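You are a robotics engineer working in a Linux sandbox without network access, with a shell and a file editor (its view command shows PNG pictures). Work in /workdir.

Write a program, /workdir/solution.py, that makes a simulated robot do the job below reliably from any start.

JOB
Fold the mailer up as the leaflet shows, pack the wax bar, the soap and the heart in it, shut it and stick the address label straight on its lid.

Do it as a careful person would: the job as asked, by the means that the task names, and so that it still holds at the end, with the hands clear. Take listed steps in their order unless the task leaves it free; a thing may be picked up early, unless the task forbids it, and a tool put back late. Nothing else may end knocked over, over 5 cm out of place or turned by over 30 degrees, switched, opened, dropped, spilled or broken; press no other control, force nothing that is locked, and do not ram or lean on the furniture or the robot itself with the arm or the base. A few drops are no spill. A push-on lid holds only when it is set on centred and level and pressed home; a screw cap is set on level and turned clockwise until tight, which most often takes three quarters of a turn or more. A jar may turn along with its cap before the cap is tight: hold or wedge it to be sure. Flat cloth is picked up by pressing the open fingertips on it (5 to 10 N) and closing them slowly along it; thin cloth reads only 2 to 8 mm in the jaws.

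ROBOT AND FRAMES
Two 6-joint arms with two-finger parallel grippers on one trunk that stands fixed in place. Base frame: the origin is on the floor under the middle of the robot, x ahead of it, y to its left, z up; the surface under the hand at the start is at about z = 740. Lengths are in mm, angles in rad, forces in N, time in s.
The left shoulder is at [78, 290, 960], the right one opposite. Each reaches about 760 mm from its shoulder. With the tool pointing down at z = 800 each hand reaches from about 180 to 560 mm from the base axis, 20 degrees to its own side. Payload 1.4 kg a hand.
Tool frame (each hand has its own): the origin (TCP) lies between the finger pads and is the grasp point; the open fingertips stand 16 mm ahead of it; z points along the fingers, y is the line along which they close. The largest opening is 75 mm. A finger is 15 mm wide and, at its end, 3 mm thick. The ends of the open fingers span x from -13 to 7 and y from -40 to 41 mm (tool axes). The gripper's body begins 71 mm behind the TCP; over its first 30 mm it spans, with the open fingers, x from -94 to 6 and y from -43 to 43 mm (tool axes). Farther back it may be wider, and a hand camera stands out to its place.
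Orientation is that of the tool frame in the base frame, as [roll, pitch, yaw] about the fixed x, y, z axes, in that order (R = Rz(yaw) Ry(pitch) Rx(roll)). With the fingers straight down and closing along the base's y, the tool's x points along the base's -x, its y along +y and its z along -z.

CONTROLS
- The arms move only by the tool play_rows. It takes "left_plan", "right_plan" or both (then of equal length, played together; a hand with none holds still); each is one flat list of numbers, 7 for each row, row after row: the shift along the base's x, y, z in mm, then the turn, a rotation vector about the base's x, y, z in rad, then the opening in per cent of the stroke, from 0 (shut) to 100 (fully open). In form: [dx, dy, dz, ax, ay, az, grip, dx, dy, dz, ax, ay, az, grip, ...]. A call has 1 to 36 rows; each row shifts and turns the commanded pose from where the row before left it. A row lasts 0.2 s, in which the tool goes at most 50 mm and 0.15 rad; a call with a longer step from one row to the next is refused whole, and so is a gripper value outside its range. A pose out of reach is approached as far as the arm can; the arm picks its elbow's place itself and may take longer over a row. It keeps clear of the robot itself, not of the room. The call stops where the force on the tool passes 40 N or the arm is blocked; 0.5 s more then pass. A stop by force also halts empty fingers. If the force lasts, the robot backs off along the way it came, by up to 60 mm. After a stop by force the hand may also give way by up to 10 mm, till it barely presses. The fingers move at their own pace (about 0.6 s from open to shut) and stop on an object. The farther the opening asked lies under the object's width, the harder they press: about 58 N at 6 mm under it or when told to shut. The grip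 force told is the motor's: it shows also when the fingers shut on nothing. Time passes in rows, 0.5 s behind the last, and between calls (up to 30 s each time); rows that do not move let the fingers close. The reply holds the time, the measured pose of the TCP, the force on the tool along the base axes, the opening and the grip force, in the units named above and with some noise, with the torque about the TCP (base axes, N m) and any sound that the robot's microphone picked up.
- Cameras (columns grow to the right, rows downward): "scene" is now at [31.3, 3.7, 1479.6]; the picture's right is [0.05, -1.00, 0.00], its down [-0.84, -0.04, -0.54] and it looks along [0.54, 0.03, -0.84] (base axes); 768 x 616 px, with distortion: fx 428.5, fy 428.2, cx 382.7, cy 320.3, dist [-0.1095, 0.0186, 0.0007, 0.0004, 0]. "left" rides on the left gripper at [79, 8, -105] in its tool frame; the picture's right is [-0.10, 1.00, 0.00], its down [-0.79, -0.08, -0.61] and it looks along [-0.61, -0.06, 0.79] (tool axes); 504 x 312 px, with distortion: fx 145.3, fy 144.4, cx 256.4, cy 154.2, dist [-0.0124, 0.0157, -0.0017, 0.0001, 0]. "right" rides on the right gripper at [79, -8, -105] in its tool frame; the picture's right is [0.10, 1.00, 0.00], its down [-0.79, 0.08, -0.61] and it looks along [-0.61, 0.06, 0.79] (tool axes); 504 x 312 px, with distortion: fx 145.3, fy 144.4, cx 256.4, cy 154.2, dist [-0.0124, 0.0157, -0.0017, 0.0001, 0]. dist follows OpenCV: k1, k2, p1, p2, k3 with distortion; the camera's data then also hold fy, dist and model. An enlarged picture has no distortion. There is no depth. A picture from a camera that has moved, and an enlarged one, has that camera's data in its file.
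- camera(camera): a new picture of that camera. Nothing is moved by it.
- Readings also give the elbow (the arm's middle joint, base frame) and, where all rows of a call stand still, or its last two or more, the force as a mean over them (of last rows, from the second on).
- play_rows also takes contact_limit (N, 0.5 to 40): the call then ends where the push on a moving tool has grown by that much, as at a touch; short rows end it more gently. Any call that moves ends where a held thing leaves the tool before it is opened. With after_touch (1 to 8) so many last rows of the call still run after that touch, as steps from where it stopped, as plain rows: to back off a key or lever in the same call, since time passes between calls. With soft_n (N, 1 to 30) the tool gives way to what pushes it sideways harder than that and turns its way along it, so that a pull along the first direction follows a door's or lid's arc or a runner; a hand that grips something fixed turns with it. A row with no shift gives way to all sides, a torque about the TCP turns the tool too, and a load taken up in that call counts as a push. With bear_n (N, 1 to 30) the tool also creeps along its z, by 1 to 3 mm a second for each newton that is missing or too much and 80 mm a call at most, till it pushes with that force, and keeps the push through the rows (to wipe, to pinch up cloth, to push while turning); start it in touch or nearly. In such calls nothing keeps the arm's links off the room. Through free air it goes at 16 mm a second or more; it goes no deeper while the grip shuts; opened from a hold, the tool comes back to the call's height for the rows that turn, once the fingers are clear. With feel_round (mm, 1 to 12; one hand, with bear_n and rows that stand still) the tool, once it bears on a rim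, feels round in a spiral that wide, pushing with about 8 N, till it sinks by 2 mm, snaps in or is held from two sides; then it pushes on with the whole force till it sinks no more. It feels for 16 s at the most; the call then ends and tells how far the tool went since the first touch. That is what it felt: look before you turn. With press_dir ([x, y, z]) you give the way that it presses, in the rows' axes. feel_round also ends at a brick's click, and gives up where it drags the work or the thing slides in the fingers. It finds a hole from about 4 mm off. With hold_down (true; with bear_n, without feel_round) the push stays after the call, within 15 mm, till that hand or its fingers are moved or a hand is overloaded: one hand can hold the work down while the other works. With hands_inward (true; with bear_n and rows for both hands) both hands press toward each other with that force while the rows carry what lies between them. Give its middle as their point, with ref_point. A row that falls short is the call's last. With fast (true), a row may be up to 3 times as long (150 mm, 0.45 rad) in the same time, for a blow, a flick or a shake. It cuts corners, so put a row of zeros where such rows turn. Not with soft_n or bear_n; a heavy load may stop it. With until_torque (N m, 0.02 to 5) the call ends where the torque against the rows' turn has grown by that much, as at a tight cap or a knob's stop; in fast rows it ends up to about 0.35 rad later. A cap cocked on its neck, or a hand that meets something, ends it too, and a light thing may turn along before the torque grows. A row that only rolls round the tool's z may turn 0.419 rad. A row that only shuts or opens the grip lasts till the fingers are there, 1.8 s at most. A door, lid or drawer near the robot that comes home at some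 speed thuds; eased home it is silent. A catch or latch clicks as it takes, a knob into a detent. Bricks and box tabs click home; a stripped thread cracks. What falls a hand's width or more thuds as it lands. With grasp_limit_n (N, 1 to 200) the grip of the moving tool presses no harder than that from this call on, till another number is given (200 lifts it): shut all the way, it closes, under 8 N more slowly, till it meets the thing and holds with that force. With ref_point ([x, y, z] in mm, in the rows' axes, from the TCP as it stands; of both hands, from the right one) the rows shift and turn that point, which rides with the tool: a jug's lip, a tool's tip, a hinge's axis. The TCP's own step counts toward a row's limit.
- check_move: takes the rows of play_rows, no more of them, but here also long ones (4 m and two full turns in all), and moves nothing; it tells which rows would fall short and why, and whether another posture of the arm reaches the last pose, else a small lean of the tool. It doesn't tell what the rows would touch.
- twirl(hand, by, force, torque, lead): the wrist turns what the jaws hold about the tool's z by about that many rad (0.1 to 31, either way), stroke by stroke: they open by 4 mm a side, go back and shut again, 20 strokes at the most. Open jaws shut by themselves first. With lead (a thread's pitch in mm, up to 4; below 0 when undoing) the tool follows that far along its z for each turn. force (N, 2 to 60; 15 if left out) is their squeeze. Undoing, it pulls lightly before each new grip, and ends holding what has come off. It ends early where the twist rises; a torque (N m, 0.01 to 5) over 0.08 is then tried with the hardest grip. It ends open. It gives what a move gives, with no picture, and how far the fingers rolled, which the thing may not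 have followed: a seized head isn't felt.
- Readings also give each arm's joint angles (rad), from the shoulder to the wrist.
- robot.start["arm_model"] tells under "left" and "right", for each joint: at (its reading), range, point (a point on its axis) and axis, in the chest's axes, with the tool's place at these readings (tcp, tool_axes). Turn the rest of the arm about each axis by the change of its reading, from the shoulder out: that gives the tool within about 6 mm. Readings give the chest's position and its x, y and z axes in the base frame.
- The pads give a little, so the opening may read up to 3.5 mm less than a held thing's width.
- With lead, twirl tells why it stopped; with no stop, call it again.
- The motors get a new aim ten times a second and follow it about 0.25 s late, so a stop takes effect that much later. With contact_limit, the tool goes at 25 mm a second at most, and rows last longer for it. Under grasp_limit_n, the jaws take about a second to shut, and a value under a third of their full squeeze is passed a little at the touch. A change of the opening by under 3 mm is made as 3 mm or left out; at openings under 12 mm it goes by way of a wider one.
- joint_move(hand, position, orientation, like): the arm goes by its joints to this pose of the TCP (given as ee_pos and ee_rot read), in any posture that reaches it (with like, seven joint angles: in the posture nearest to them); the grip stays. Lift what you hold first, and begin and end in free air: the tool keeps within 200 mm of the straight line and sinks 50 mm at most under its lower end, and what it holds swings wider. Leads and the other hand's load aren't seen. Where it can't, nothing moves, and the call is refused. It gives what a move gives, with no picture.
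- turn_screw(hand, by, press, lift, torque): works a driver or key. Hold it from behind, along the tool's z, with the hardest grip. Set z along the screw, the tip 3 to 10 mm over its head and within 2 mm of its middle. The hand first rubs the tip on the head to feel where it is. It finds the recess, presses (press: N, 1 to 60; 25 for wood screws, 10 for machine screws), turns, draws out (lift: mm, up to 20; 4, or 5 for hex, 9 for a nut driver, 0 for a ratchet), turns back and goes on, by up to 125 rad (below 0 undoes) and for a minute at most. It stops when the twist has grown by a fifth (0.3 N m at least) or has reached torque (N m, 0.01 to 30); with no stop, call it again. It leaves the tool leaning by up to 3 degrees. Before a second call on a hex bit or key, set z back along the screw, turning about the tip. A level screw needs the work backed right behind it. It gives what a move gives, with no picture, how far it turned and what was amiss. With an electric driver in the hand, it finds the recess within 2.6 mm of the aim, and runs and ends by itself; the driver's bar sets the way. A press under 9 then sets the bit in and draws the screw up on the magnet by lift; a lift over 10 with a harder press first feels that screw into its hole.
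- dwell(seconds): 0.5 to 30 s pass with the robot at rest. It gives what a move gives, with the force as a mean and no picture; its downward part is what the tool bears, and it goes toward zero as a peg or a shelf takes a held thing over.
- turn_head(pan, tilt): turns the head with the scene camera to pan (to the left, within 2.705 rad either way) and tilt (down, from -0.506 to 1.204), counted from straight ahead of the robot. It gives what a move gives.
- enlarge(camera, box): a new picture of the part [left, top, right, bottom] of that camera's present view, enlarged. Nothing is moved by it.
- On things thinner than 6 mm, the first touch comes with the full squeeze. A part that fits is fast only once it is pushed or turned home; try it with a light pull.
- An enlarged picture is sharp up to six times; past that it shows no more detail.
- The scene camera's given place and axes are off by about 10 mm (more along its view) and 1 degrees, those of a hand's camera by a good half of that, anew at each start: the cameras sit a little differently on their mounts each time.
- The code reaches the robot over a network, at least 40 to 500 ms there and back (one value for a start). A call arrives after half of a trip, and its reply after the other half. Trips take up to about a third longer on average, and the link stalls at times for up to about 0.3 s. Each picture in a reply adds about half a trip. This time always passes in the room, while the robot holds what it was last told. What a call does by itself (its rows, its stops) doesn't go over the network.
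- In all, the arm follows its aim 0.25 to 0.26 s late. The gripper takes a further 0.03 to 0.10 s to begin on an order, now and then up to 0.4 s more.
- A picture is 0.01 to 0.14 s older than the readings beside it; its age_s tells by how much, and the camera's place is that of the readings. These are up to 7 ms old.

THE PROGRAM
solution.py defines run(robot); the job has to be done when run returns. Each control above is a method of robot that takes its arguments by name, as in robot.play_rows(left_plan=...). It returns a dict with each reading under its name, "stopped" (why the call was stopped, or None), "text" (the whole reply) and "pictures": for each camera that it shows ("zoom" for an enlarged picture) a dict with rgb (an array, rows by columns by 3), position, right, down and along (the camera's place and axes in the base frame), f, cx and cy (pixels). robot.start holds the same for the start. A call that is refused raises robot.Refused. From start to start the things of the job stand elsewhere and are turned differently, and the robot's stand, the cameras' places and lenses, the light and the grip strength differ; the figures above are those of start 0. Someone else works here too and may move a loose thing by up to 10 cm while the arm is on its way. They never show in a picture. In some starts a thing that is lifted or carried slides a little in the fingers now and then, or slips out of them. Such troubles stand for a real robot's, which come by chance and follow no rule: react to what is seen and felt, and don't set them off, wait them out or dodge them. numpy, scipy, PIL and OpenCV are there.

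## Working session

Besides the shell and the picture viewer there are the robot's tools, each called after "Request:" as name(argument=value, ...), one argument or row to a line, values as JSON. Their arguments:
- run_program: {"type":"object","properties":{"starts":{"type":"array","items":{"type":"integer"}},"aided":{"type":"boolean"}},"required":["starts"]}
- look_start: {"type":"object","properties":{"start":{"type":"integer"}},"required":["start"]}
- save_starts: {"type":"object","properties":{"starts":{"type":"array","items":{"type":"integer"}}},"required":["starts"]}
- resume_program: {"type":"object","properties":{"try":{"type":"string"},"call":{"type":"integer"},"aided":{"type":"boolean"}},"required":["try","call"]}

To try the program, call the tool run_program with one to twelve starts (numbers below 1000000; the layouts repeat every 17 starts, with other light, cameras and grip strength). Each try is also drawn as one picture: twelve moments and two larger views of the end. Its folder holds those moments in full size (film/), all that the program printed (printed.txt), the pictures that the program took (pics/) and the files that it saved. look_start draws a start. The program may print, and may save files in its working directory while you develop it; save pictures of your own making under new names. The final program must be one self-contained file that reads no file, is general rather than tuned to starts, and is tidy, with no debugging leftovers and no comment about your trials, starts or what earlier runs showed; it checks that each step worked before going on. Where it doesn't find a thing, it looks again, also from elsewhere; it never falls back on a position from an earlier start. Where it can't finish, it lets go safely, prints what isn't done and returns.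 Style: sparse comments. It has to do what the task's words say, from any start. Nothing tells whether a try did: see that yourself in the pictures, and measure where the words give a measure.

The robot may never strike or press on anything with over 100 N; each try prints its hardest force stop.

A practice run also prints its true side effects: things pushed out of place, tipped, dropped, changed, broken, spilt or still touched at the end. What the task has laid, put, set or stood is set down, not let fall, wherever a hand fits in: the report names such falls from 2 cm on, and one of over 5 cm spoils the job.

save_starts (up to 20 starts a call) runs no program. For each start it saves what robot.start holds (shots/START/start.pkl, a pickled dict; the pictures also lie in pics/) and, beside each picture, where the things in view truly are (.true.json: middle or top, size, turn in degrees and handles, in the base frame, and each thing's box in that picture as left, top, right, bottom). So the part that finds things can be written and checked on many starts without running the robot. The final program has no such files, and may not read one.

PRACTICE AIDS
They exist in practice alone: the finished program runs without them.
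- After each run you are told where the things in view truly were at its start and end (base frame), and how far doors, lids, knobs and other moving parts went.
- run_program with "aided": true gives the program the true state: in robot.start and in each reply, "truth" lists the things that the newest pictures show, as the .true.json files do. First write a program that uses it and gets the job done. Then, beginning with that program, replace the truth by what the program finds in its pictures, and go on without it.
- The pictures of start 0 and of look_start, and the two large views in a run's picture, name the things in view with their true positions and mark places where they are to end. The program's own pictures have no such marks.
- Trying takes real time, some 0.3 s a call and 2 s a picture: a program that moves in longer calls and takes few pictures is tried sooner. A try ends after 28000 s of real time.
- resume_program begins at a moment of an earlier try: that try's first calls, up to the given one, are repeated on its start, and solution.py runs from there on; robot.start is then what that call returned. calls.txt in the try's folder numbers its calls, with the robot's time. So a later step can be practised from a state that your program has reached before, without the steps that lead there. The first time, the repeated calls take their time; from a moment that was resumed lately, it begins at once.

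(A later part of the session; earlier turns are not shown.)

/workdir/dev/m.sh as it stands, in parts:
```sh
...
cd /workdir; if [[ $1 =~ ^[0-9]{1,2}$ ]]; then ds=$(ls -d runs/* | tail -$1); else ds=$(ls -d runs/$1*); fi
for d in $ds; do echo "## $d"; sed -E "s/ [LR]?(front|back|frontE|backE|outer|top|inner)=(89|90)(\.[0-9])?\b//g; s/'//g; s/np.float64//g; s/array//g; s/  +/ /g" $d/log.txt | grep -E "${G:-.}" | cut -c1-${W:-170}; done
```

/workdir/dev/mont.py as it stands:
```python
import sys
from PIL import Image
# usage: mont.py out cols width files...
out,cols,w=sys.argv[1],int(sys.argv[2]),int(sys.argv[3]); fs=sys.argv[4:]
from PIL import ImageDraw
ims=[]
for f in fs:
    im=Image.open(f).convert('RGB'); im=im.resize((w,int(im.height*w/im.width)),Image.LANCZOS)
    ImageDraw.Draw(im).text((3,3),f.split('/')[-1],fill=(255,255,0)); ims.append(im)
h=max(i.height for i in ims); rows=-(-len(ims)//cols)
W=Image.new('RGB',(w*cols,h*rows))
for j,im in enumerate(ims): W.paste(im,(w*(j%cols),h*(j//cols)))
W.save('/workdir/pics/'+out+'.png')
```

```bash
cd /workdir; for s in 80 95; do sed -n '/==== 4/,$p' runs/089_start$s/log.txt | sed -E "s/'//g; s/np.float64//g; s/array//g; s/  +/ /g" | cut -c1-175 | head -52; echo; done
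```

```text
==== 4 folding the left ears
look 0.9 [407.0 45.5 -89.0] front=77.0 back=74.7 LbackE=-24.9 RfrontE=95.2 RbackE=91.6 RfrontE=94 front=77 RbackE=91 back=74
look 0.95 [385.4 -0.1 -89.6] front=86.5 back=75.0 LbackE=-18.5 RfrontE=95.2 RbackE=91.6 front=87 @=(388, 10, 741, -88, 0)
204 front ear L[-56.3 -43.5 34.9] e[ 0. 0. -0.5] f[ 0.8 -0.7 -0.3] g0.0 R[ 58.2 -61.5 37.8] e[ 0.7 0.2 -0.5] f[ 0.2 -0.3 -7.9] g3.1
205 rest L[-116.2 -21.6 100. ] e[ 1.2 -0.6 0.7] f[ 0.3 0.3 -0.2] g0.0 R[ 58.2 -61.5 37.8] e[ 0.7 0.2 -0.5] f[ 0.2 -0.3 -7.9] g3.1
go left 9 0.0
220 back ear L[-53.3 49. 31.8] e[0.1 1.3 0.5] f[ 0.9 1.1 -0.9] g0.0 R[ 61.9 -61.7 36.6] e[ 4.4 0. -1.7] f[-0.9 -0.1 -8.9] g3.1
221 rest L[-116.8 22.1 101.3] e[1.5 3.5 2.3] f[-0.1 -0.2 0. ] g0.0 R[ 61.9 -61.7 36.6] e[ 4.4 0. -1.7] f[-0.9 -0.1 -8.9] g3.1
look 0.92 [389.8 -9.4 -92.6] front=77.0 back=71.7 LfrontE=99.1 LbackE=84.1 RfrontE=95.2 RbackE=91.6 LfrontE=98 @=(393, 1, 741, -91, 0)
CHECKPOINT 4 call 225 t 486.0 cpu 45
==== 5 rolling the left wall
look 0.87 [389.8 -9.4 -92.6] front=77.0 back=71.7 LfrontE=99.1 LbackE=84.1 RfrontE=95.2 RbackE=91.6 front=77 back=72
look 0.87 [400.2 -1.5 -90.3] front=86.9 back=72.4 LfrontE=99.1 LbackE=84.1 RfrontE=95.2 RbackE=91.6 front=87 LbackE=84 @=(403, 9, 741, -89, 0)
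235 stand L[-113.7 22. 118.9] e[ 3.5 -7.8 -2.1] f[0.1 0.2 0.2] g60.5
239 under L[-210.7 -36. 8.9] e[1.3 2. 1.9] f[ 0.3 0.1 -0.6] g0.0
240 down L[-210.8 -35.8 8.9] e[1.2 2.2 1.9] f[ 0.3 0.1 -0.6] g0.0
253 up L[-77.8 -34.2 57.5] e[1.2 0. 3.4] f[-0.6 0.7 -5.5] g57.8
254 rest L[-174.5 -31.6 139.2] e[2. 3.4 3.1] f[ 0.1 -0.3 -0.8] g16.3
look 0.9 [400.0 -1.3 -90.1] front=86.9 back=71.6 LfrontE=99.1 LbackE=84.1 Louter=48.4 Ltop=49.0 Linner=4.0 RfrontE=95.2 RbackE=91.6 Louter=51
260 stand L[-114.9 27.2 121.3] e[ 2.3 -2.6 0.3] f[ 0.4 -0.5 -0.1] g60.5
263 cup L[-79. -34.5 71.1] e[0.3 0.5 2.1] f[ 3. 0.4 -2. ] g54.7
 STOP 267 stopped in row 2 (left hand): the held thing left the tool; the commanded pose is now the measured one
269 over L[-80.8 -33.5 45. ] e[-0.9 1.5 8.1] f[ 3.3 0.7 -8.2] g39.4
 STOP 270 stopped in row 7 (left hand): the held thing left the tool; the commanded pose is now the measured one
273 low L[-81. -32.6 39. ] e[11.4 2.4 26. ] f[ -2.2 2.4 -11.9] g42.2
274 shut L[-85. -32.7 40.4] e[ 9. 2.3 26.4] f[ 0.4 2.4 -13.7] g32.0
275 open L[-85.5 -32.7 39.9] e[-0.4 2.3 21.9] f[ 0.6 1.9 -11.6] g30.9
276 light L[-84.8 -32.5 39.8] e[ 0.2 2.5 21.8] f[ 0.8 1.7 -11.6] g32.3
277 down L[-79.1 -28.7 11.3] e[6. 6.3 6.3] f[-0.1 -0.5 -2.3] g42.8
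278 low L[-83.4 -30.1 11.6] e[ 9. 4.9 -1.4] f[-1.4 -0.4 1.7] g38.8
279 shut L[-84.5 -30.9 10.1] e[ 9.5 4.1 -3.9] f[-0.6 -1.3 3.7] g32.6
280 open L[-87.1 -31.7 9.3] e[-2.6 3.3 -8.7] f[ 0.5 -1.5 5.1] g25.8
281 light L[-86.5 -31.4 9.7] e[-2. 3.6 -8.3] f[ 0.3 -1.5 5. ] g26.9
282 down L[-87.6 -32.4 4.3] e[-3.1 2.6 -0.7] f[ 0.6 -0.7 0.6] g25.8
283 low L[-91.1 -32.7 8. ] e[ 1.3 2.3 -5. ] f[ 0.7 -0.9 2.7] g31.3
284 shut L[-94.5 -33.2 9.9] e[-0.5 1.8 -4.1] f[ 0.8 -1.1 2.8] g8.5
285 open L[-92.5 -32.5 12.1] e[ 2. 2.5 -5.9] f[-0.3 -1. 3.8] g15.0
286 light L[-94.5 -32.7 12.1] e[-0. 2.3 -5.9] f[ 0.1 -1.1 3.7] g10.9
287 down L[-94.7 -33.6 4.1] e[-0.2 1.4 -0.9] f[ 0.3 -0.2 0.4] g9.2
288 off L[-109.4 -37. 120.5] e[ 0.6 -2. -4.5] f[-0.5 -0.6 2.6] g70.4
look 0.83 [400.7 -1.8 -89.6] front=86.9 back=81.1 LfrontE=90.0 LbackE=90.0 Louter=49.8 Ltop=52.5 Linner=55.6 RfrontE=95.2 RbackE=91.6 LfrontE=90 back=82 Linner=72 @=(403, 9, 7
292 stand L[-112.9 20.9 116.1] e[ 4.3 -8.9 -5. ] f[-2.4 -1.3 1.8] g60.2
295 cup L[-79.6 -37.2 65.4] e[-0.3 -2.2 -3.6] f[ 0.4 -0.6 1.1] g54.4
299 over L[-80.6 -36.2 33.4] e[-0.8 -1.2 -3.5] f[ 2.3 0. -0.9] g40.5
301 low L[-90.4 -34.2 12.7] e[ 2. 0.8 -0.3] f[ 0.3 -0.3 0.4] g31.6
302 shut L[-94.7 -34.7 13.6] e[-0.7 0.3 -0.4] f[ 0.8 -0.8 0.6] g8.5
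303 open L[-92.6 -34. 14.1] e[ 2. 1. -3.9] f[ 0.1 -0.6 2.3] g14.6
304 light L[-94.6 -33.9 14.3] e[ 0.1 1.1 -3.7] f[ 0.2 -0.7 2.3] g10.5
305 down L[-94.6 -35.3 4.1] e[ 0.1 -0.3 -0.9] f[ 0. -0.1 0.5] g10.2
306 low L[-91.9 -35.7 8.9] e[ 0.5 -0.7 -4.1] f[ 0.9 -0.5 1.8] g30.6
307 shut L[-94.3 -36.3 10.7] e[-0.3 -1.3 -3.3] f[ 0.8 -0.6 1.8] g8.5
308 open L[-92.9 -35. 12. ] e[ 1.4 -0. -6. ] f[-0. -0.5 3.3] g14.6

==== 4 folding the left ears
look 0.9 [401.7 48.3 -88.4] front=79.1 back=74.3 LbackE=-25.6 RfrontE=95.3 RbackE=92.3 RfrontE=95 front=79 RbackE=92 back=74
look 0.95 [383.3 0.3 -89.9] front=86.6 back=74.5 LbackE=-18.8 RfrontE=95.3 RbackE=92.3 front=87 @=(373, 1, 741, -90, 0)
214 front ear L[-58. -43.2 35.4] e[-1.7 0.2 0.1] f[ 0.5 -0.9 -0.3] g0.0 R[ 58.8 -59. 37.1] e[ 0.6 0.3 -1.2] f[ 0.7 -0.5 -6.8] g2.9
215 rest L[-118.8 -22.9 98.3] e[-1.4 -1.9 -0.9] f[ 0.3 0.1 -0.2] g0.0 R[ 58.7 -59.1 37. ] e[ 0.5 0.3 -1.3] f[ 0.8 -0.5 -6.7] g2.7
go left 9 0.0
230 back ear L[-53.3 50.8 34.1] e[0.2 2.8 2.7] f[ 0.9 0.9 -1.6] g0.0 R[ 59.4 -59. 37. ] e[ 1.2 0.3 -1.3] f[ 0.5 -0.3 -7.2] g2.9
231 rest L[-119.8 17.9 99. ] e[-1.5 -0.9 -0.4] f[ 1.2 0.6 -0.6] g0.0 R[ 59.4 -59. 37. ] e[ 1.2 0.3 -1.3] f[ 0.5 -0.3 -7.2] g2.9
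look 0.96 [386.7 -3.0 -91.3] front=79.2 back=87.2 LfrontE=98.1 LbackE=2.7 RfrontE=95.3 RbackE=92.3 @=(376, -3, 741, -92, 0)
RETRY an ear doesnt stay in
look 0.96 [386.7 -3.0 -91.3] front=79.2 back=87.2 LfrontE=98.1 LbackE=2.7 RfrontE=95.3 RbackE=92.3 
look 0.95 [386.8 -2.9 -91.2] front=79.2 back=87.2 LfrontE=98.1 LbackE=2.7 RfrontE=95.3 RbackE=92.3 front=79 back=87 LfrontE=98
look 0.95 [386.4 -1.5 -90.7] front=86.6 back=86.1 LfrontE=98.1 LbackE=2.6 RfrontE=95.3 RbackE=92.3 front=87 @=(376, -1, 741, -91, 0)
258 back ear L[-54. 42.9 30. ] e[-0.5 0.7 1.4] f[ 0.7 0.9 -1. ] g0.0 R[ 61.5 -59.6 35.4] e[ 4.3 2.1 -2.9] f[-0.1 -0.7 -6.9] g3.1
259 rest L[-119.5 13.2 91.4] e[-1.2 1. 0.1] f[ 0.5 -0. -0.2] g0.0 R[ 61.5 -59.6 35.4] e[ 4.3 2.1 -2.9] f[-0.1 -0.7 -6.9] g3.1
look 0.9 [390.3 -7.8 -92.6] front=79.1 back=74.8 LfrontE=98.0 LbackE=81.7 RfrontE=95.3 RbackE=92.3 @=(380, -7, 741, -93, 0)
RETRY an ear doesnt stay in
look 0.9 [390.3 -7.8 -92.6] front=79.1 back=74.8 LfrontE=98.0 LbackE=81.7 RfrontE=95.3 RbackE=92.3 
look 0.87 [390.4 -7.7 -92.6] front=79.1 back=74.8 LfrontE=98.0 LbackE=81.7 RfrontE=95.3 RbackE=92.3 front=79 back=74
look 0.86 [384.8 -1.7 -90.7] front=86.6 back=75.0 LfrontE=98.0 LbackE=82.0 RfrontE=95.3 RbackE=92.3 front=87 @=(374, -1, 741, -91, 0)
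281 back ear L[-54.2 48.7 32. ] e[-0.8 1. 0.7] f[ 0.6 0.7 -0.8] g0.0 R[ 57. -60.6 36.2] e[ 0. -0.5 -2.1] f[ 1.2 -0.6 -5.7] g2.7
282 rest L[-119.1 19.6 99.3] e[-0.8 1.1 0.3] f[-0.2 -0.5 0.1] g0.0 R[ 57. -60.6 36.2] e[ 0. -0.5 -2.1] f[ 1.2 -0.6 -5.7] g2.7
look 0.9 [384.7 -1.8 -90.6] front=79.1 back=71.5 LfrontE=98.1 LbackE=94.0 RfrontE=95.3 RbackE=92.3 
CHECKPOINT 4 call 286 t 601.4 cpu 40
==== 5 rolling the left wall
look 0.87 [384.8 -1.7 -90.6] front=79.1 back=71.5 LfrontE=98.1 LbackE=94.0 RfrontE=95.3 RbackE=92.3 front=79 back=71 LbackE=94
look 0.87 [397.5 0.9 -89.9] front=87.2 back=72.0 LfrontE=98.1 LbackE=94.0 RfrontE=95.3 RbackE=92.3 front=87 @=(387, 1, 741, -90, 0)
296 stand L[-116.9 20. 116.4] e[ 0.3 -9.7 -4.7] f[-0.2 -0.3 0.3] g60.5
300 under L[-212.7 -40.1 5.3] e[-0.7 -2.1 -1.7] f[-0.2 0.2 0.5] g0.0
301 down L[-212.5 -40.3 5. ] e[-0.5 -2.3 -2. ] f[-0.3 0.3 0.6] g0.0
314 up L[-78.5 -34.6 55.6] e[ 0.5 -0.3 1.6] f[-1. 0.2 -3.9] g57.0
315 rest L[-178.8 -33.3 136.8] e[-2.3 1.7 0.7] f[ 0.9 -0.3 -0.9] g19.0
look 0.88 [398.8 -0.1 -90.2] front=87.2 back=69.5 LfrontE=98.1 LbackE=94.0 Louter=50.0 Ltop=49.0 Linner=4.0 RfrontE=95.3 RbackE=92.3 back=69 Louter=51 @=(388, 0, 741, -90, 0)
321 stand L[-117.6 19.4 115.6] e[ -0.4 -10.4 -5.4] f[-0.3 -0.4 0.4] g60.4
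324 cup L[-79.1 -36.8 69.8] e[ 0.2 -1.8 0.8] f[ 2.3 0.1 -1.5] g54.2
 STOP 328 stopped in row 2 (left hand): the held thing left the tool; the commanded pose is now the measured one
330 over L[-79.6 -36.2 46.2] e[ 0.3 -1.2 9.3] f[ 3.7 1. -8.8] g40.0
332 low L[-79.1 -35.4 44.9] e[13.3 -0.4 31.9] f[ -2.5 3. -15.2] g41.8
333 shut L[-82.4 -35. 45.8] e[11.6 0. 31.8] f[ 0.4 2.8 -16.7] g33.5
334 open L[-82.3 -35.1 45.4] e[ 0.2 -0.1 27.4] f[ 0.6 2.2 -14.7] g33.0
335 light L[-81.6 -34.7 45.4] e[ 0.8 0.3 27.4] f[ 0.9 2.2 -14.8] g34.2
336 down L[-77.3 -32.4 34.6] e[ 5.1 2.6 29.6] f[ 0.7 2.2 -15.6] g42.7
337 low L[-79.1 -32.4 32.9] e[13.3 2.6 19.9] f[-2.9 2.2 -9. ] g39.4
338 shut L[-81.9 -32.2 35.4] e[12.1 2.8 21.4] f[ -0. 1.6 -10.8] g33.8
339 open L[-82.7 -32.4 34.6] e[-0.8 2.6 16.6] f[ 0.7 1.2 -9. ] g32.6
340 light L[-82.5 -32.4 34.7] e[-0.6 2.6 16.7] f[ 0.8 1. -8.9] g34.2
341 down L[-78.4 -30. 8.2] e[3.5 5. 3.2] f[ 0. -0.4 -1.2] g41.8
342 low L[-82.8 -31.5 10.4] e[ 9.7 3.5 -2.6] f[-1.5 -0. 2. ] g37.1
343 shut L[-85.9 -32.3 7.9] e[ 8.1 2.7 -6.1] f[-0.6 -1.2 4.9] g27.0
344 open L[-90.9 -33. 8. ] e[ -5.1 2. -10. ] f[ 0.7 -1.2 5.5] g16.2
345 light L[-91. -32.9 8.1] e[-5.1 2.1 -9.9] f[ 0.8 -1.2 5.4] g16.0
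346 down L[-92.1 -34. 3.8] e[-6.3 1. -1.2] f[ 0.9 -0.6 0.6] g14.1
```

```bash
cd /workdir && for d in runs/08[89]*; do echo "${d:5} $(sed -n '/==== 5/,/==== 6/p' $d/log.txt | grep -E ' stand |^look' | head -6 | sed -E 's/^look [0-9.]+ \[[^]]*\] front=[0-9.]+ back=([0-9.]+).*LbackE=([0-9.]+) .*(RbackE=[0-9.]+).*/B\1 E\2/; s/^[0-9]+ stand L/ /; s/ g[0-9.]+//; s/ +/ /g' | cut -c1-60 | tr '\n' '|')"; done; ls runs/089_start95/pics | grep png | sed -n 30,80p | tr '\n' ' '; grep -n -A12 "^def stand_back" src/fold.py
```

```text
088_start66 B69.4 E93.0|B70.1 E93.0| [-117.1 23.9 116.1] e[ 0.1 -5.9 -4.9] f[-0.5 -0.5 0.7]|B85.7 E93.0|B89.0 E90.0|B89.0 E90.0|
088_start75 B68.3 E93.6|B68.8 E93.6| [-129. 38.8 122.3] e[-11.8 9. 1.3] f[ 4.3 -0.3 -2.3]|B82.3 E93.6| [-115.3 27.5 120.3] e[ 1.9 -2.3 -0.8] f[-0.5 -0.8 0.3]|B88.3 E90.0|
088_start80 
088_start82 B68.1 E90.5|B68.7 E90.5| [-129.4 35.5 118.6] e[-12.2 5.7 -2.4] f[ 3.5 -0.7 -1.5]|B83.7 E90.5| [-116.3 27.2 119.4] e[ 0.9 -2.6 -1.7] f[-0.8 -1.1 0.2]|B88.8 E90.0|
088_start84 B69.8 E92.8|B70.3 E92.8| [-128.1 37. 122.2] e[-10.9 7.2 1.1] f[ 4.5 -0.7 -1.9]|B84.3 E92.8|B88.0 E90.0|B88.0 E90.0|
088_start85 B68.9 E93.9|B69.4 E93.9| [-128.8 37.1 122.7] e[-11.6 7.3 1.6] f[ 4.6 -0.1 -2.7]|B83.6 E93.9| [-116.8 26.8 122.7] e[ 0.4 -3. 1.7] f[ 1.2 0.1 -1.3]|B87.9 E90.0|
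088_start87 B70.8 E92.3|B71.3 E92.3| [-118.2 23.3 116.4] e[-1. -6.4 -4.7] f[-0.5 -0.7 0.2]|B85.8 E92.3|B88.8 E90.0|B88.8 E90.0|
088_start88 B69.1 E93.6|B69.8 E93.6| [-126.6 30.3 116.2] e[-9.4 0.6 -4.9] f[ 2.6 -1.2 -0.4]|B84.3 E93.6|B88.9 E90.0|B88.9 E90.0|
088_start89 B69.0 E93.6|B69.6 E93.6| [-127.7 32. 117.1] e[-10.4 2.2 -3.9] f[ 2.9 -1.1 -0.9]|B83.2 E93.6| [-115. 25.8 121.5] e[ 2.2 -3.9 0.5] f[-0.5 -1.3 -0.2]|B89.0 E90.0|
088_start90 B67.9 E93.5|B68.6 E93.5| [-131.6 43.1 123.4] e[-14.4 13.3 2.4] f[ 4.7 -0.4 -2.8]|B82.7 E93.5| [-116.6 27.2 121.9] e[ 0.6 -2.6 0.8] f[ 0.6 -0.2 -0.9]|B88.8 E90.0|
088_start91 B67.5 E92.1|B68.1 E92.1| [-126.4 36.6 122.3] e[-9.2 6.8 1.2] f[ 3.8 -0.6 -2. ]|B82.8 E92.1| [-115.9 27.7 122. ] e[ 1.3 -2.1 0.9] f[ 0. -0.6 -0.6]|B88.7 E90.0|
088_start93 B70.7 E91.4|B71.4 E91.4| [-129.4 35.2 122.4] e[-12.2 5.4 1.3] f[ 4.9 -0. -3.3]|B84.4 E91.4|B88.0 E90.0|B88.0 E90.0|
089_start1009 B67.6 E92.9|B68.4 E92.9| [-128.6 36.5 120.7] e[-11.3 6.8 -0.3] f[ 3.8 -0.4 -2.1]|B82.5 E92.9| [-116.4 27.2 121.7] e[ 0.9 -2.5 0.7] f[ 0.6 -0. -0.8]|B88.4 E90.0|
089_start2043 B69.9 E92.6|B70.4 E92.6| [-129.6 32.8 118.2] e[-12.4 3. -2.8] f[ 3.7 -0.6 -2.1]|B84.4 E92.6|B88.7 E90.0|B88.7 E90.0|
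089_start5002 B70.7 E92.5|B71.1 E92.5| [-127.9 32.8 118.5] e[-10.6 3. -2.6] f[ 3.4 -0.6 -1.5]|B84.4 E92.5|B88.2 E90.0|B88.2 E90.0|
089_start70011 B69.4 E93.8|B70.0 E93.8| [-128.9 38.3 120.6] e[-11.7 8.5 -0.4] f[ 3.4 -0.7 -2.1]|B83.5 E93.8| [-115.3 28.2 119.5] e[ 1.9 -1.5 -1.6] f[-1.3 -1.3 0.7]|B88.5 E90.0|
089_start80 B71.7 E84.1|B72.4 E84.1| [-113.7 22. 118.9] e[ 3.5 -7.8 -2.1] f[0.1 0.2 0.2]|B71.6 E84.1| [-114.9 27.2 121.3] e[ 2.3 -2.6 0.3] f[ 0.4 -0.5 -0.1]|B81.1 E90.0|
089_start86 B68.1 E90.7|B68.8 E90.7| [-128. 32. 119.5] e[-10.8 2.2 -1.6] f[ 4. -0.6 -2. ]|B83.6 E90.7| [-115.5 26.9 121.8] e[ 1.7 -2.9 0.8] f[ 0.2 -0.6 -0.4]|B88.8 E90.0|
089_start94 B69.2 E92.4|B69.9 E92.4| [-128.3 35.8 120.5] e[-11.1 6.1 -0.6] f[ 3.4 -1.3 -1.5]|B84.0 E92.4| [-115.3 26.7 121.5] e[ 2. -3. 0.5] f[-0.5 -1.4 -0.1]|B88.7 E90.0|
089_start95 B71.5 E94.0|B72.0 E94.0| [-116.9 20. 116.4] e[ 0.3 -9.7 -4.7] f[-0.2 -0.3 0.3]|B69.5 E94.0| [-117.6 19.4 115.6] e[ -0.4 -10.4 -5.4] f[-0.3 -0.4 0.4]|B76.3 E90.0|
089_start96 B70.1 E93.1|B70.5 E93.1| [-127.4 37.2 119.3] e[-10.2 7.4 -1.8] f[ 2.3 -2.5 -0.5]|B83.6 E93.1| [-113.5 27.1 120.9] e[ 3.8 -2.6 -0.2] f[-1.4 -1.7 0.8]|B88.5 E90.0|
089_start97 B70.2 E93.3|B70.9 E93.3| [-128.5 39.4 122.7] e[-11.3 9.6 1.7] f[ 3.5 -1.1 -2.2]|B84.9 E93.3|B88.0 E90.0|B88.0 E90.0|
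089_start98 B68.2 E91.7|B69.1 E91.7| [-127.6 37.1 121.7] e[-10.3 7.3 0.6] f[ 3.6 -1. -1.8]|B83.6 E91.7| [-115.2 26.4 123.1] e[ 2. -3.3 2.1] f[ 0.5 -0.4 -0.9]|B88.8 E90.0|
089_start99 B68.0 E92.1|B68.7 E92.1| [-128.9 35.1 118.6] e[-11.7 5.4 -2.4] f[ 3.4 -0.6 -1.6]|B83.6 E92.1| [-116.8 26.9 120.4] e[ 0.4 -2.9 -0.7] f[-0.5 -1.2 -0.2]|B88.8 E90.0|
070_zoom.png 073_zoom.png 084_zoom.png 087_zoom.png 100_zoom.png 101_scene.png 102_zoom.png 107_scene.png 108_zoom.png 113_scene.png 114_zoom.png 119_scene.png 120_zoom.png 132_zoom.png 143_zoom.png 145_zoom.png 158_zoom.png 180_zoom.png 182_zoom.png 189_zoom.png 227_zoom.png 230_zoom.png 236_zoom.png 274_zoom.png 275_zoom.png 277_zoom.png 284_zoom.png 304_zoom.png 305_zoom.png 308_zoom.png 314_zoom.png 329_zoom.png 331_zoom.png 338_zoom.png 364_zoom.png 396_zoom.png 428_zoom.png 457_zoom.png 460_zoom.png 461_zoom.png 463_zoom.png 470_zoom.png 499_zoom.png 530_zoom.png 564_zoom.png 567_zoom.png 568_zoom.png 570_zoom.png 576_zoom.png 607_zoom.png 638_zoom.png 148:def stand_back(b):
149-    """Pushes the back wall upright by the lid's wing; only then do its ears fit under the side wall's top."""
150-    rig, hand, back = b.rig, b.worker, b.mailer.angle["back"]
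151-
152-    def at(angle, force=0.0):
153-        return b.push("wing", {"back": angle}, (120, 184, -1), (55, -12, 0), force, gap=60, off=(0, -30, 0))
154-
155-    b.go(hand, Way(backed(at(back - 6).t, 45), 60))
156-    rig.move({hand: [at(back - 6), at(back, 0.5), at(91, 1.2), at(91, 1.2)]}, 5); Q(b, 'stand', (0, 60, 60))
157-    rig.move({hand: [at(80), backed(at(80).t, 45)]}, 8)
158-
159-
160-def roll_side(b):
```

```bash
cd /workdir && python3 dev/d13.py 'earsL|wallL' v 2>&1 | cut -c1-170 | head -60; for d in runs/08[4589]*; do echo "${d:5} $(sed -n '/==== 4/,/==== 5/p' $d/log.txt | grep -E ' back ear |^look' | head -4 | tail -3 | sed -E 's/^look [0-9.]+ (\[[^]]*\]) front=[0-9.]+ back=([0-9.]+).*LbackE=([-0-9.]+) .*(RbackE=[0-9.]+).*/\1 B\2 E\3/; s/^[0-9]+ back ear L\[[^]]*\]/ /; s/ g[0-9.]+//g; s/ f\[[^]]*\]//g; s/ R\[[^]]*\]//; s/ +/ /g' | cut -c1-60 | tr '\n' '|')"; done
```

```text
R[ 58 -67  38] q[ 40  22 135 -13  67 -47]  R:front -4
R[ 58 -61  38] q[ 37  25 126  -1  60 -46]  R:front -8, R:right front ear -0
R[ 58 -61  38] q[ 32  20 135  -1  58 -52]  R:front -4
earsL 0 : R:front -8, R:right front ear -0
L[-157  -95   83] q[ 23 -13 157   3  66 -54] J R:front -4
L[-132  -82   33] q[ 28   7 158 -19  69 -50]  L:left front ear -4, R:front -4
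L[-137  -64   34] q[ 25   9 154 -17  67 -52]  R:front -4, L:left front ear -2
L[-136  -53   35] q[ 22  11 154 -20  64 -51]  R:front -4, L:left front ear -2
L[-133  -43   35] q[ 21  13 153 -24  62 -49]  R:front -4, L:left front ear -2
L[-127  -33   36] q[ 19  15 151 -24  59 -48]  R:front -4, L:left front ear -2
L[-119  -26   36] q[ 17  19 144 -16  51 -50]  R:front -4, L:left front ear -3
L[-109  -21   36] q[ 15  23 138 -10  45 -52]  R:front -4, L:left front ear -2
L[-98 -19  37] q[ 16  26 132  -1  43 -53]  R:front -4, L:left front ear -1
L[-87 -19  36] q[ 19  28 125   7  44 -53]  R:front -4, L:left front ear -2
L[-77 -23  36] q[ 21  31 119  15  45 -53]  R:front -4, L:left front ear -2
L[-67 -29  36] q[ 24  31 117  19  48 -51]  R:front -4, L:left front ear -1
L[-60 -37  36] q[ 26  32 114  23  51 -50]  R:front -4, L:left front ear -1
L[-56 -43  35] q[ 28  32 112  26  53 -49]  R:front -4
L[-60 -37  36] q[ 26  32 114  23  51 -50]  R:front -4
L[-73 -24  36] q[ 22  31 118  16  46 -53]  R:front -4, L:left front ear -1
L[-91 -19  37] q[ 18  27 127   4  44 -53]  R:front -4, L:left front ear -2
L[-117  -21   99] q[ 13  13 130  14  42 -56]  R:front -4
L[-192  130  226] q[ -2  26  84  47  37 -61] J R:front -4
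L[-222  175  246] q[ -8  47  48  67  29 -34] J R:front -4
L[-157  105   57] q[  0  64  60  62  35 -23] J R:front -4
L[-121  102   16] q[  5  67  65  48  34 -16]  R:front -4, L:left back ear -3
L[-134   88   20] q[  3  63  71  48  34 -18]  R:front -4, L:left back ear -3
L[-140   69   25] q[  3  59  79  45  34 -19]  R:front -4, L:left back ear -4
L[-139   58   29] q[  3  56  84  43  34 -19]  R:front -4, L:left back ear -1
L[-136   47   32] q[  3  54  88  41  34 -18]  R:front -4
L[-129   38   34] q[  4  48 101  25  32 -14]  R:front -4
L[-120   30   37] q[  4  43 112   8  31  -8]  R:front -4, L:left wing -3
L[-110   25   38] q[  9  33 129 -18  38 -19]  R:front -4, L:left wing -4, L table -1, L:left inner -1
L[-98  23  39] q[ 14  29 130 -13  42 -46]  R:front -4, L:left back ear -0
L[-86  23  39] q[ 19  27 133 -17  51 -45]  R:front -4, L:left back ear -0
L[-75  27  38] q[ 24  26 133 -19  61 -45]  R:front -4
L[-65  33  36] q[ 26  27 132 -20  64 -41]  R:front -4
L[-57  42  33] q[ 28  29 129 -21  67 -38]  R:front -4
L[-53  48  31] q[ 28  30 128 -21  69 -36]  R:front -4
L[-57  42  33] q[ 28  29 129 -21  67 -38]  R:front -4
L[-72  29  37] q[ 25  26 133 -20  62 -44]  R:front -4
L[-90  23  39] q[ 17  28 132 -16  48 -46]  R:front -4
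L[-118   19  100] q[ 10  18 128   2  40 -41]  R:front -4
earsL 1 : L:left front ear -4, R:front -4, L:left wing -4, L:left back ear -4, L table -1, L:left inner -1
L[-450 -145  220] q[-39   1 104  75  90  -4] J R:front -4
R[ 58 -61  38] q[ 32  20 135  -1  58 -52]  R:front -4
earsL 2 : R:front -4
R[ 20 -67  38] q[ 41  20 139 -15  68 -46]  R:front -4
R[ 20 -61  38] q[ 38  23 131  -3  61 -46]  R:front -7
R[ 20 -61  38] q[ 36  25 127  -1  60 -47]  R:front -4
wallL 0 : R:front -7
L[-154   77  133] q[  4  25 108  25  36 -75] J R:front -4
L[-117   85  108] q[  9  29 109  14  39 -68]  R:front -4, L:left wing -3
L[-117   73  113] q[  9  26 112  13  39 -67]  R:front -4, L:left wing -4
L[-117   30  121] q[ 10  17 123  10  39 -66]  L:left wing -8, R:front -4
L[-117   30  121] q[ 10  17 123  10  39 -66]  L:left wing -8, R:front -4
L[-117   54  119] q[ 10  22 117  12  39 -66]  L:left wing -5, R:front -4
L[-154   46  144] q[  4  18 115  24  36 -75]  R:front -4
wallL 1 : L:left wing -8, R:front -4
R[ 20 -61  60] q[ 34  21 130  -3  54 -47]  R:front -3
084_start56 [385.2 -0.7 -89.9] B70.9 E-17.5| e[-3.4 0.9 -0.1] e[ 18.4 -8.9 -13.6]|[381.6 -24.6 -93.7] B66.7 E72.3|
084_start57 
084_start61 [386.6 -0.7 -89.9] B73.6 E-24.1| e[-0.1 2.5 1.8] e[ 3. 2.5 -2.9]|[389.2 -2.8 -90.8] B67.5 E91.4|
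084_start63 [385.2 1.3 -89.7] B71.8 E-20.2| e[0.9 1.5 0.1] e[-0.4 -0.5 -2. ]|[385.4 0.6 -90.8] B69.2 E92.6|
084_start64 [387.3 0.3 -89.2] B72.6 E-20.7| e[ 1.2 2.1 -0.9] e[ 0.1 3.1 -0.3]|[389.1 -1.6 -90.2] B69.5 E92.9|
084_start65 [386.5 1.2 -89.9] B71.2 E-18.7| e[0.1 1.8 1.3] e[ 2.4 1.7 -2.5]|[387.9 -1.2 -90.5] B67.8 E91.9|
084_start66 [383.3 1.3 -89.5] B75.9 E-26.3| e[-0.7 0.1 -1.5] e[ 1.8 -1.5 -3. ]|[384.3 -1.4 -90.2] B70.3 E92.3|
084_start67 [382.0 -0.4 -90.1] B70.3 E-15.6| e[ 1.3 1.1 -1.1] e[ 1.5 -2.3 -1.1]|[382.8 -1.6 -90.3] B68.6 E93.6|
084_start68 [385.8 -1.5 -89.7] B71.8 E-20.4| e[0.5 2.1 0.8] e[ 2.7 1.4 -1.4]|[388.5 -2.9 -90.3] B69.1 E93.1|
084_start69 [385.4 0.7 -89.2] B72.0 E-20.1| e[ 0.6 2.8 -0. ] e[-0.1 2.2 -0.3]|[387.6 -1.7 -90.5] B70.0 E92.4|
084_start70 [385.1 0.4 -89.4] B75.0 E-24.8| e[0.6 1.1 0.7] e[ 2.5 1.3 -1.1]|[387.3 -2.2 -90.1] B72.7 E93.4|
084_start71 [384.2 -2.1 -89.7] B73.7 E-22.8| e[ 0.4 1. -1.2] e[ 3.3 -0. -1.8]|[385.1 -3.6 -90.5] B69.5 E93.1|
085_start57 [384.9 1.4 -89.5] B71.3 E-15.5| e[-0.9 1.1 1.7] e[ 0.5 1.3 -0.7]|[385.9 -0.2 -90.2] B68.2 E93.2|
085_start66 [386.4 -2.0 -90.0] B73.2 E-21.9| e[0.3 2.1 2.5] e[ 1.8 0.6 -0.4]|[388.3 -3.5 -90.6] B68.5 E91.8|
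085_start72 [385.1 1.8 -89.1] B70.5 E-17.6| e[0.6 2.7 0.5] e[ 1.7 0.6 -0.6]|[386.2 -1.0 -89.4] B68.2 E93.6|
085_start73 [390.3 -0.6 -89.9] B71.4 E-20.2| e[-0.7 1.6 -0.1] e[ 1.7 5.3 -1.1]|[393.6 -4.2 -90.8] B69.0 E92.0|
085_start74 [385.0 0.4 -89.6] B70.6 E-19.2| e[0.1 1.1 1.3] e[ 1.5 1.7 -1.3]|[386.9 -0.7 -90.0] B68.2 E92.5|
085_start75 [384.0 -0.1 -89.6] B70.6 E-17.3| e[-0.6 1.7 1.3] e[ 2.1 -0.3 -0.7]|[385.1 -2.2 -90.4] B67.4 E91.1|
085_start76 [386.6 0.7 -89.3] B75.4 E-26.5| e[ 2.1 3.4 -0.2] e[ 1.5 1.9 -1. ]|[388.0 -1.8 -90.0] B70.5 E93.4|
085_start77 [386.7 5.3 -89.5] B71.9 E-18.8| e[0.2 1.6 0.4] e[-1. 0.6 -2.4]|[387.5 3.4 -90.3] B69.8 E93.5|
085_start78 [383.2 0.7 -89.9] B74.3 E-24.8| e[-0.6 3. 1.3] e[ 1.6 0.4 -1.8]|[384.8 -0.8 -90.6] B68.9 E92.0|
085_start79 [385.5 0.7 -89.6] B70.7 E-18.1| e[1.1 3.9 0.9] e[ 2.6 2.1 -1.4]|[387.7 -1.6 -90.3] B68.1 E92.6|
085_start80 [384.4 -0.0 -89.7] B77.5 E1.4| e[-0.1 2.6 -2.6] e[ 3.5 -1.1 -1.8]|[385.6 -2.7 -90.4] B79.8 E100.0|
085_start81 [385.9 3.5 -89.2] B71.5 E-19.5| e[-0.4 1.3 -0.7] e[ 2. 1.3 -0.4]|[387.0 1.2 -89.6] B68.9 E92.1|
088_start66 [385.1 -1.5 -90.3] B74.3 E-17.5| e[-0.4 2. -0.8] e[ 1.7 -0.5 -0.6]|[386.0 -3.9 -91.0] B69.4 E93.0|
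088_start75 [382.8 0.4 -89.6] B72.1 E-14.9| e[0.8 2.8 0.2] e[ 1.3 -1.3 -2.8]|[383.6 -1.4 -90.0] B68.3 E93.6|
088_start80 
088_start82 [385.2 -0.5 -89.8] B71.1 E-14.3| e[-0. 2.6 0.3] e[ 2.9 0.5 -1.7]|[386.8 -3.3 -90.8] B68.1 E90.5|
088_start84 [387.9 1.9 -90.0] B71.6 E-9.8| e[0.4 0.4 1.5] e[-2.2 1.7 0.8]|[389.9 0.9 -90.7] B69.8 E92.8|
088_start85 [385.8 -0.5 -90.3] B73.3 E-16.2| e[0.8 3.5 2.6] e[ 2.8 1.6 -0.2]|[387.4 -2.7 -91.0] B68.9 E93.9|
088_start87 [386.3 2.5 -89.3] B74.6 E-18.4| e[0.2 2.8 0.4] e[ 0.7 2.5 -0.8]|[389.2 0.6 -90.7] B70.8 E92.3|
088_start88 [384.6 1.9 -89.3] B70.9 E-13.7| e[0.6 1.8 1. ] e[ 0.8 -0.2 0.4]|[385.3 0.4 -89.9] B69.1 E93.6|
088_start89 [384.6 1.7 -89.1] B71.3 E-14.2| e[0.7 1.7 0.7] e[ 0.9 -0.2 -0.8]|[385.5 0.1 -89.7] B69.0 E93.6|
088_start90 [387.4 -0.8 -90.0] B69.4 E-11.4| e[ 0. 1.3 -0.2] e[ 1.9 1.4 -2.4]|[393.3 0.6 -90.1] B67.9 E93.5|
088_start91 [384.4 0.2 -89.6] B70.0 E-10.9| e[-0.9 1.6 1.6] e[ 2.5 0.1 -0.9]|[386.5 -1.2 -90.1] B67.5 E92.1|
088_start93 [384.7 -3.1 -89.7] B74.1 E-17.5| e[-1.1 0.6 0.4] e[ 1.9 -0.3 -1.9]|[386.9 -4.0 -90.5] B70.7 E91.4|
089_start1009 [387.8 -0.3 -89.5] B70.2 E-10.2| e[-0.3 1.4 0.4] e[-1.3 3.6 2.1]|[389.3 -2.1 -90.2] B67.6 E92.9|
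089_start2043 [385.2 -0.0 -89.7] B72.6 E-15.2| e[-0.3 2.1 1.2] e[ 0.4 1. -1.3]|[387.3 -0.9 -90.6] B69.9 E92.6|
089_start5002 [383.3 0.0 -89.3] B72.1 E-15.0| e[-0.3 -0.5 -0.1] e[ 1.8 -1.2 -1.3]|[384.7 -2.2 -90.2] B70.7 E92.5|
089_start70011 [386.6 1.0 -89.0] B71.4 E-13.5| e[ 0.4 2. -1.2] e[-1. 1.5 0.9]|[387.5 -0.8 -89.7] B69.4 E93.8|
089_start80 [385.4 -0.1 -89.6] B75.0 E-18.5| e[0.1 1.3 0.5] e[ 4.4 0. -1.7]|[389.8 -9.4 -92.6] B71.7 E84.1|
089_start86 [385.2 -0.3 -89.5] B71.0 E-12.8| e[-0.5 1. 1.3] e[ 1.5 1.4 -1.7]|[386.6 -2.2 -90.3] B68.1 E90.7|
089_start94 [384.1 0.2 -89.6] B71.4 E-14.4| e[-0. 0.3 0.4] e[ 2.1 -1.3 -1.2]|[385.0 -1.4 -90.3] B69.2 E92.4|
089_start95 [383.3 0.3 -89.9] B74.5 E-18.8| e[0.2 2.8 2.7] e[ 1.2 0.3 -1.3]|[386.7 -3.0 -91.3] B87.2 E2.7|
089_start96 [384.8 -0.6 -90.0] B72.1 E-14.9| e[0.7 2. 1.1] e[-0.4 1.9 -1.6]|[386.9 -1.5 -91.2] B70.1 E93.1|
089_start97 [384.4 0.9 -89.1] B74.2 E-17.4| e[1.1 2.7 0.2] e[ 1.6 -0.9 -2.3]|[385.5 -0.9 -89.8] B70.2 E93.3|
089_start98 [385.9 -1.8 -89.8] B71.6 E-14.1| e[-0.6 1.5 1.4] e[ 3.6 1.4 -2.2]|[389.1 -2.7 -90.3] B68.2 E91.7|
089_start99 [382.9 0.3 -89.9] B71.3 E-14.7| e[0.1 1.9 0.8] e[ 2.4 -1.5 -2.9]|[383.7 -2.1 -90.1] B68.0 E92.1|
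```

```bash
cd /workdir && P=runs/089_start95/pics; Q=runs/089_start80/pics; ls $Q | grep png | sed -n 42,58p | tr '\n' ' '; python3 dev/mont.py a 3 520 $P/236_zoom.png $P/274_zoom.png $P/304_zoom.png $P/329_zoom.png $P/338_zoom.png $P/364_zoom.png; grep -c . runs/089_start95/calls.txt
```

```text
131_zoom.png 133_zoom.png 146_zoom.png 168_zoom.png 170_zoom.png 177_zoom.png 216_zoom.png 218_zoom.png 224_zoom.png 262_zoom.png 264_zoom.png 271_zoom.png 298_zoom.png 332_zoom.png 362_zoom.png 392_zoom.png 395_zoom.png 708
```

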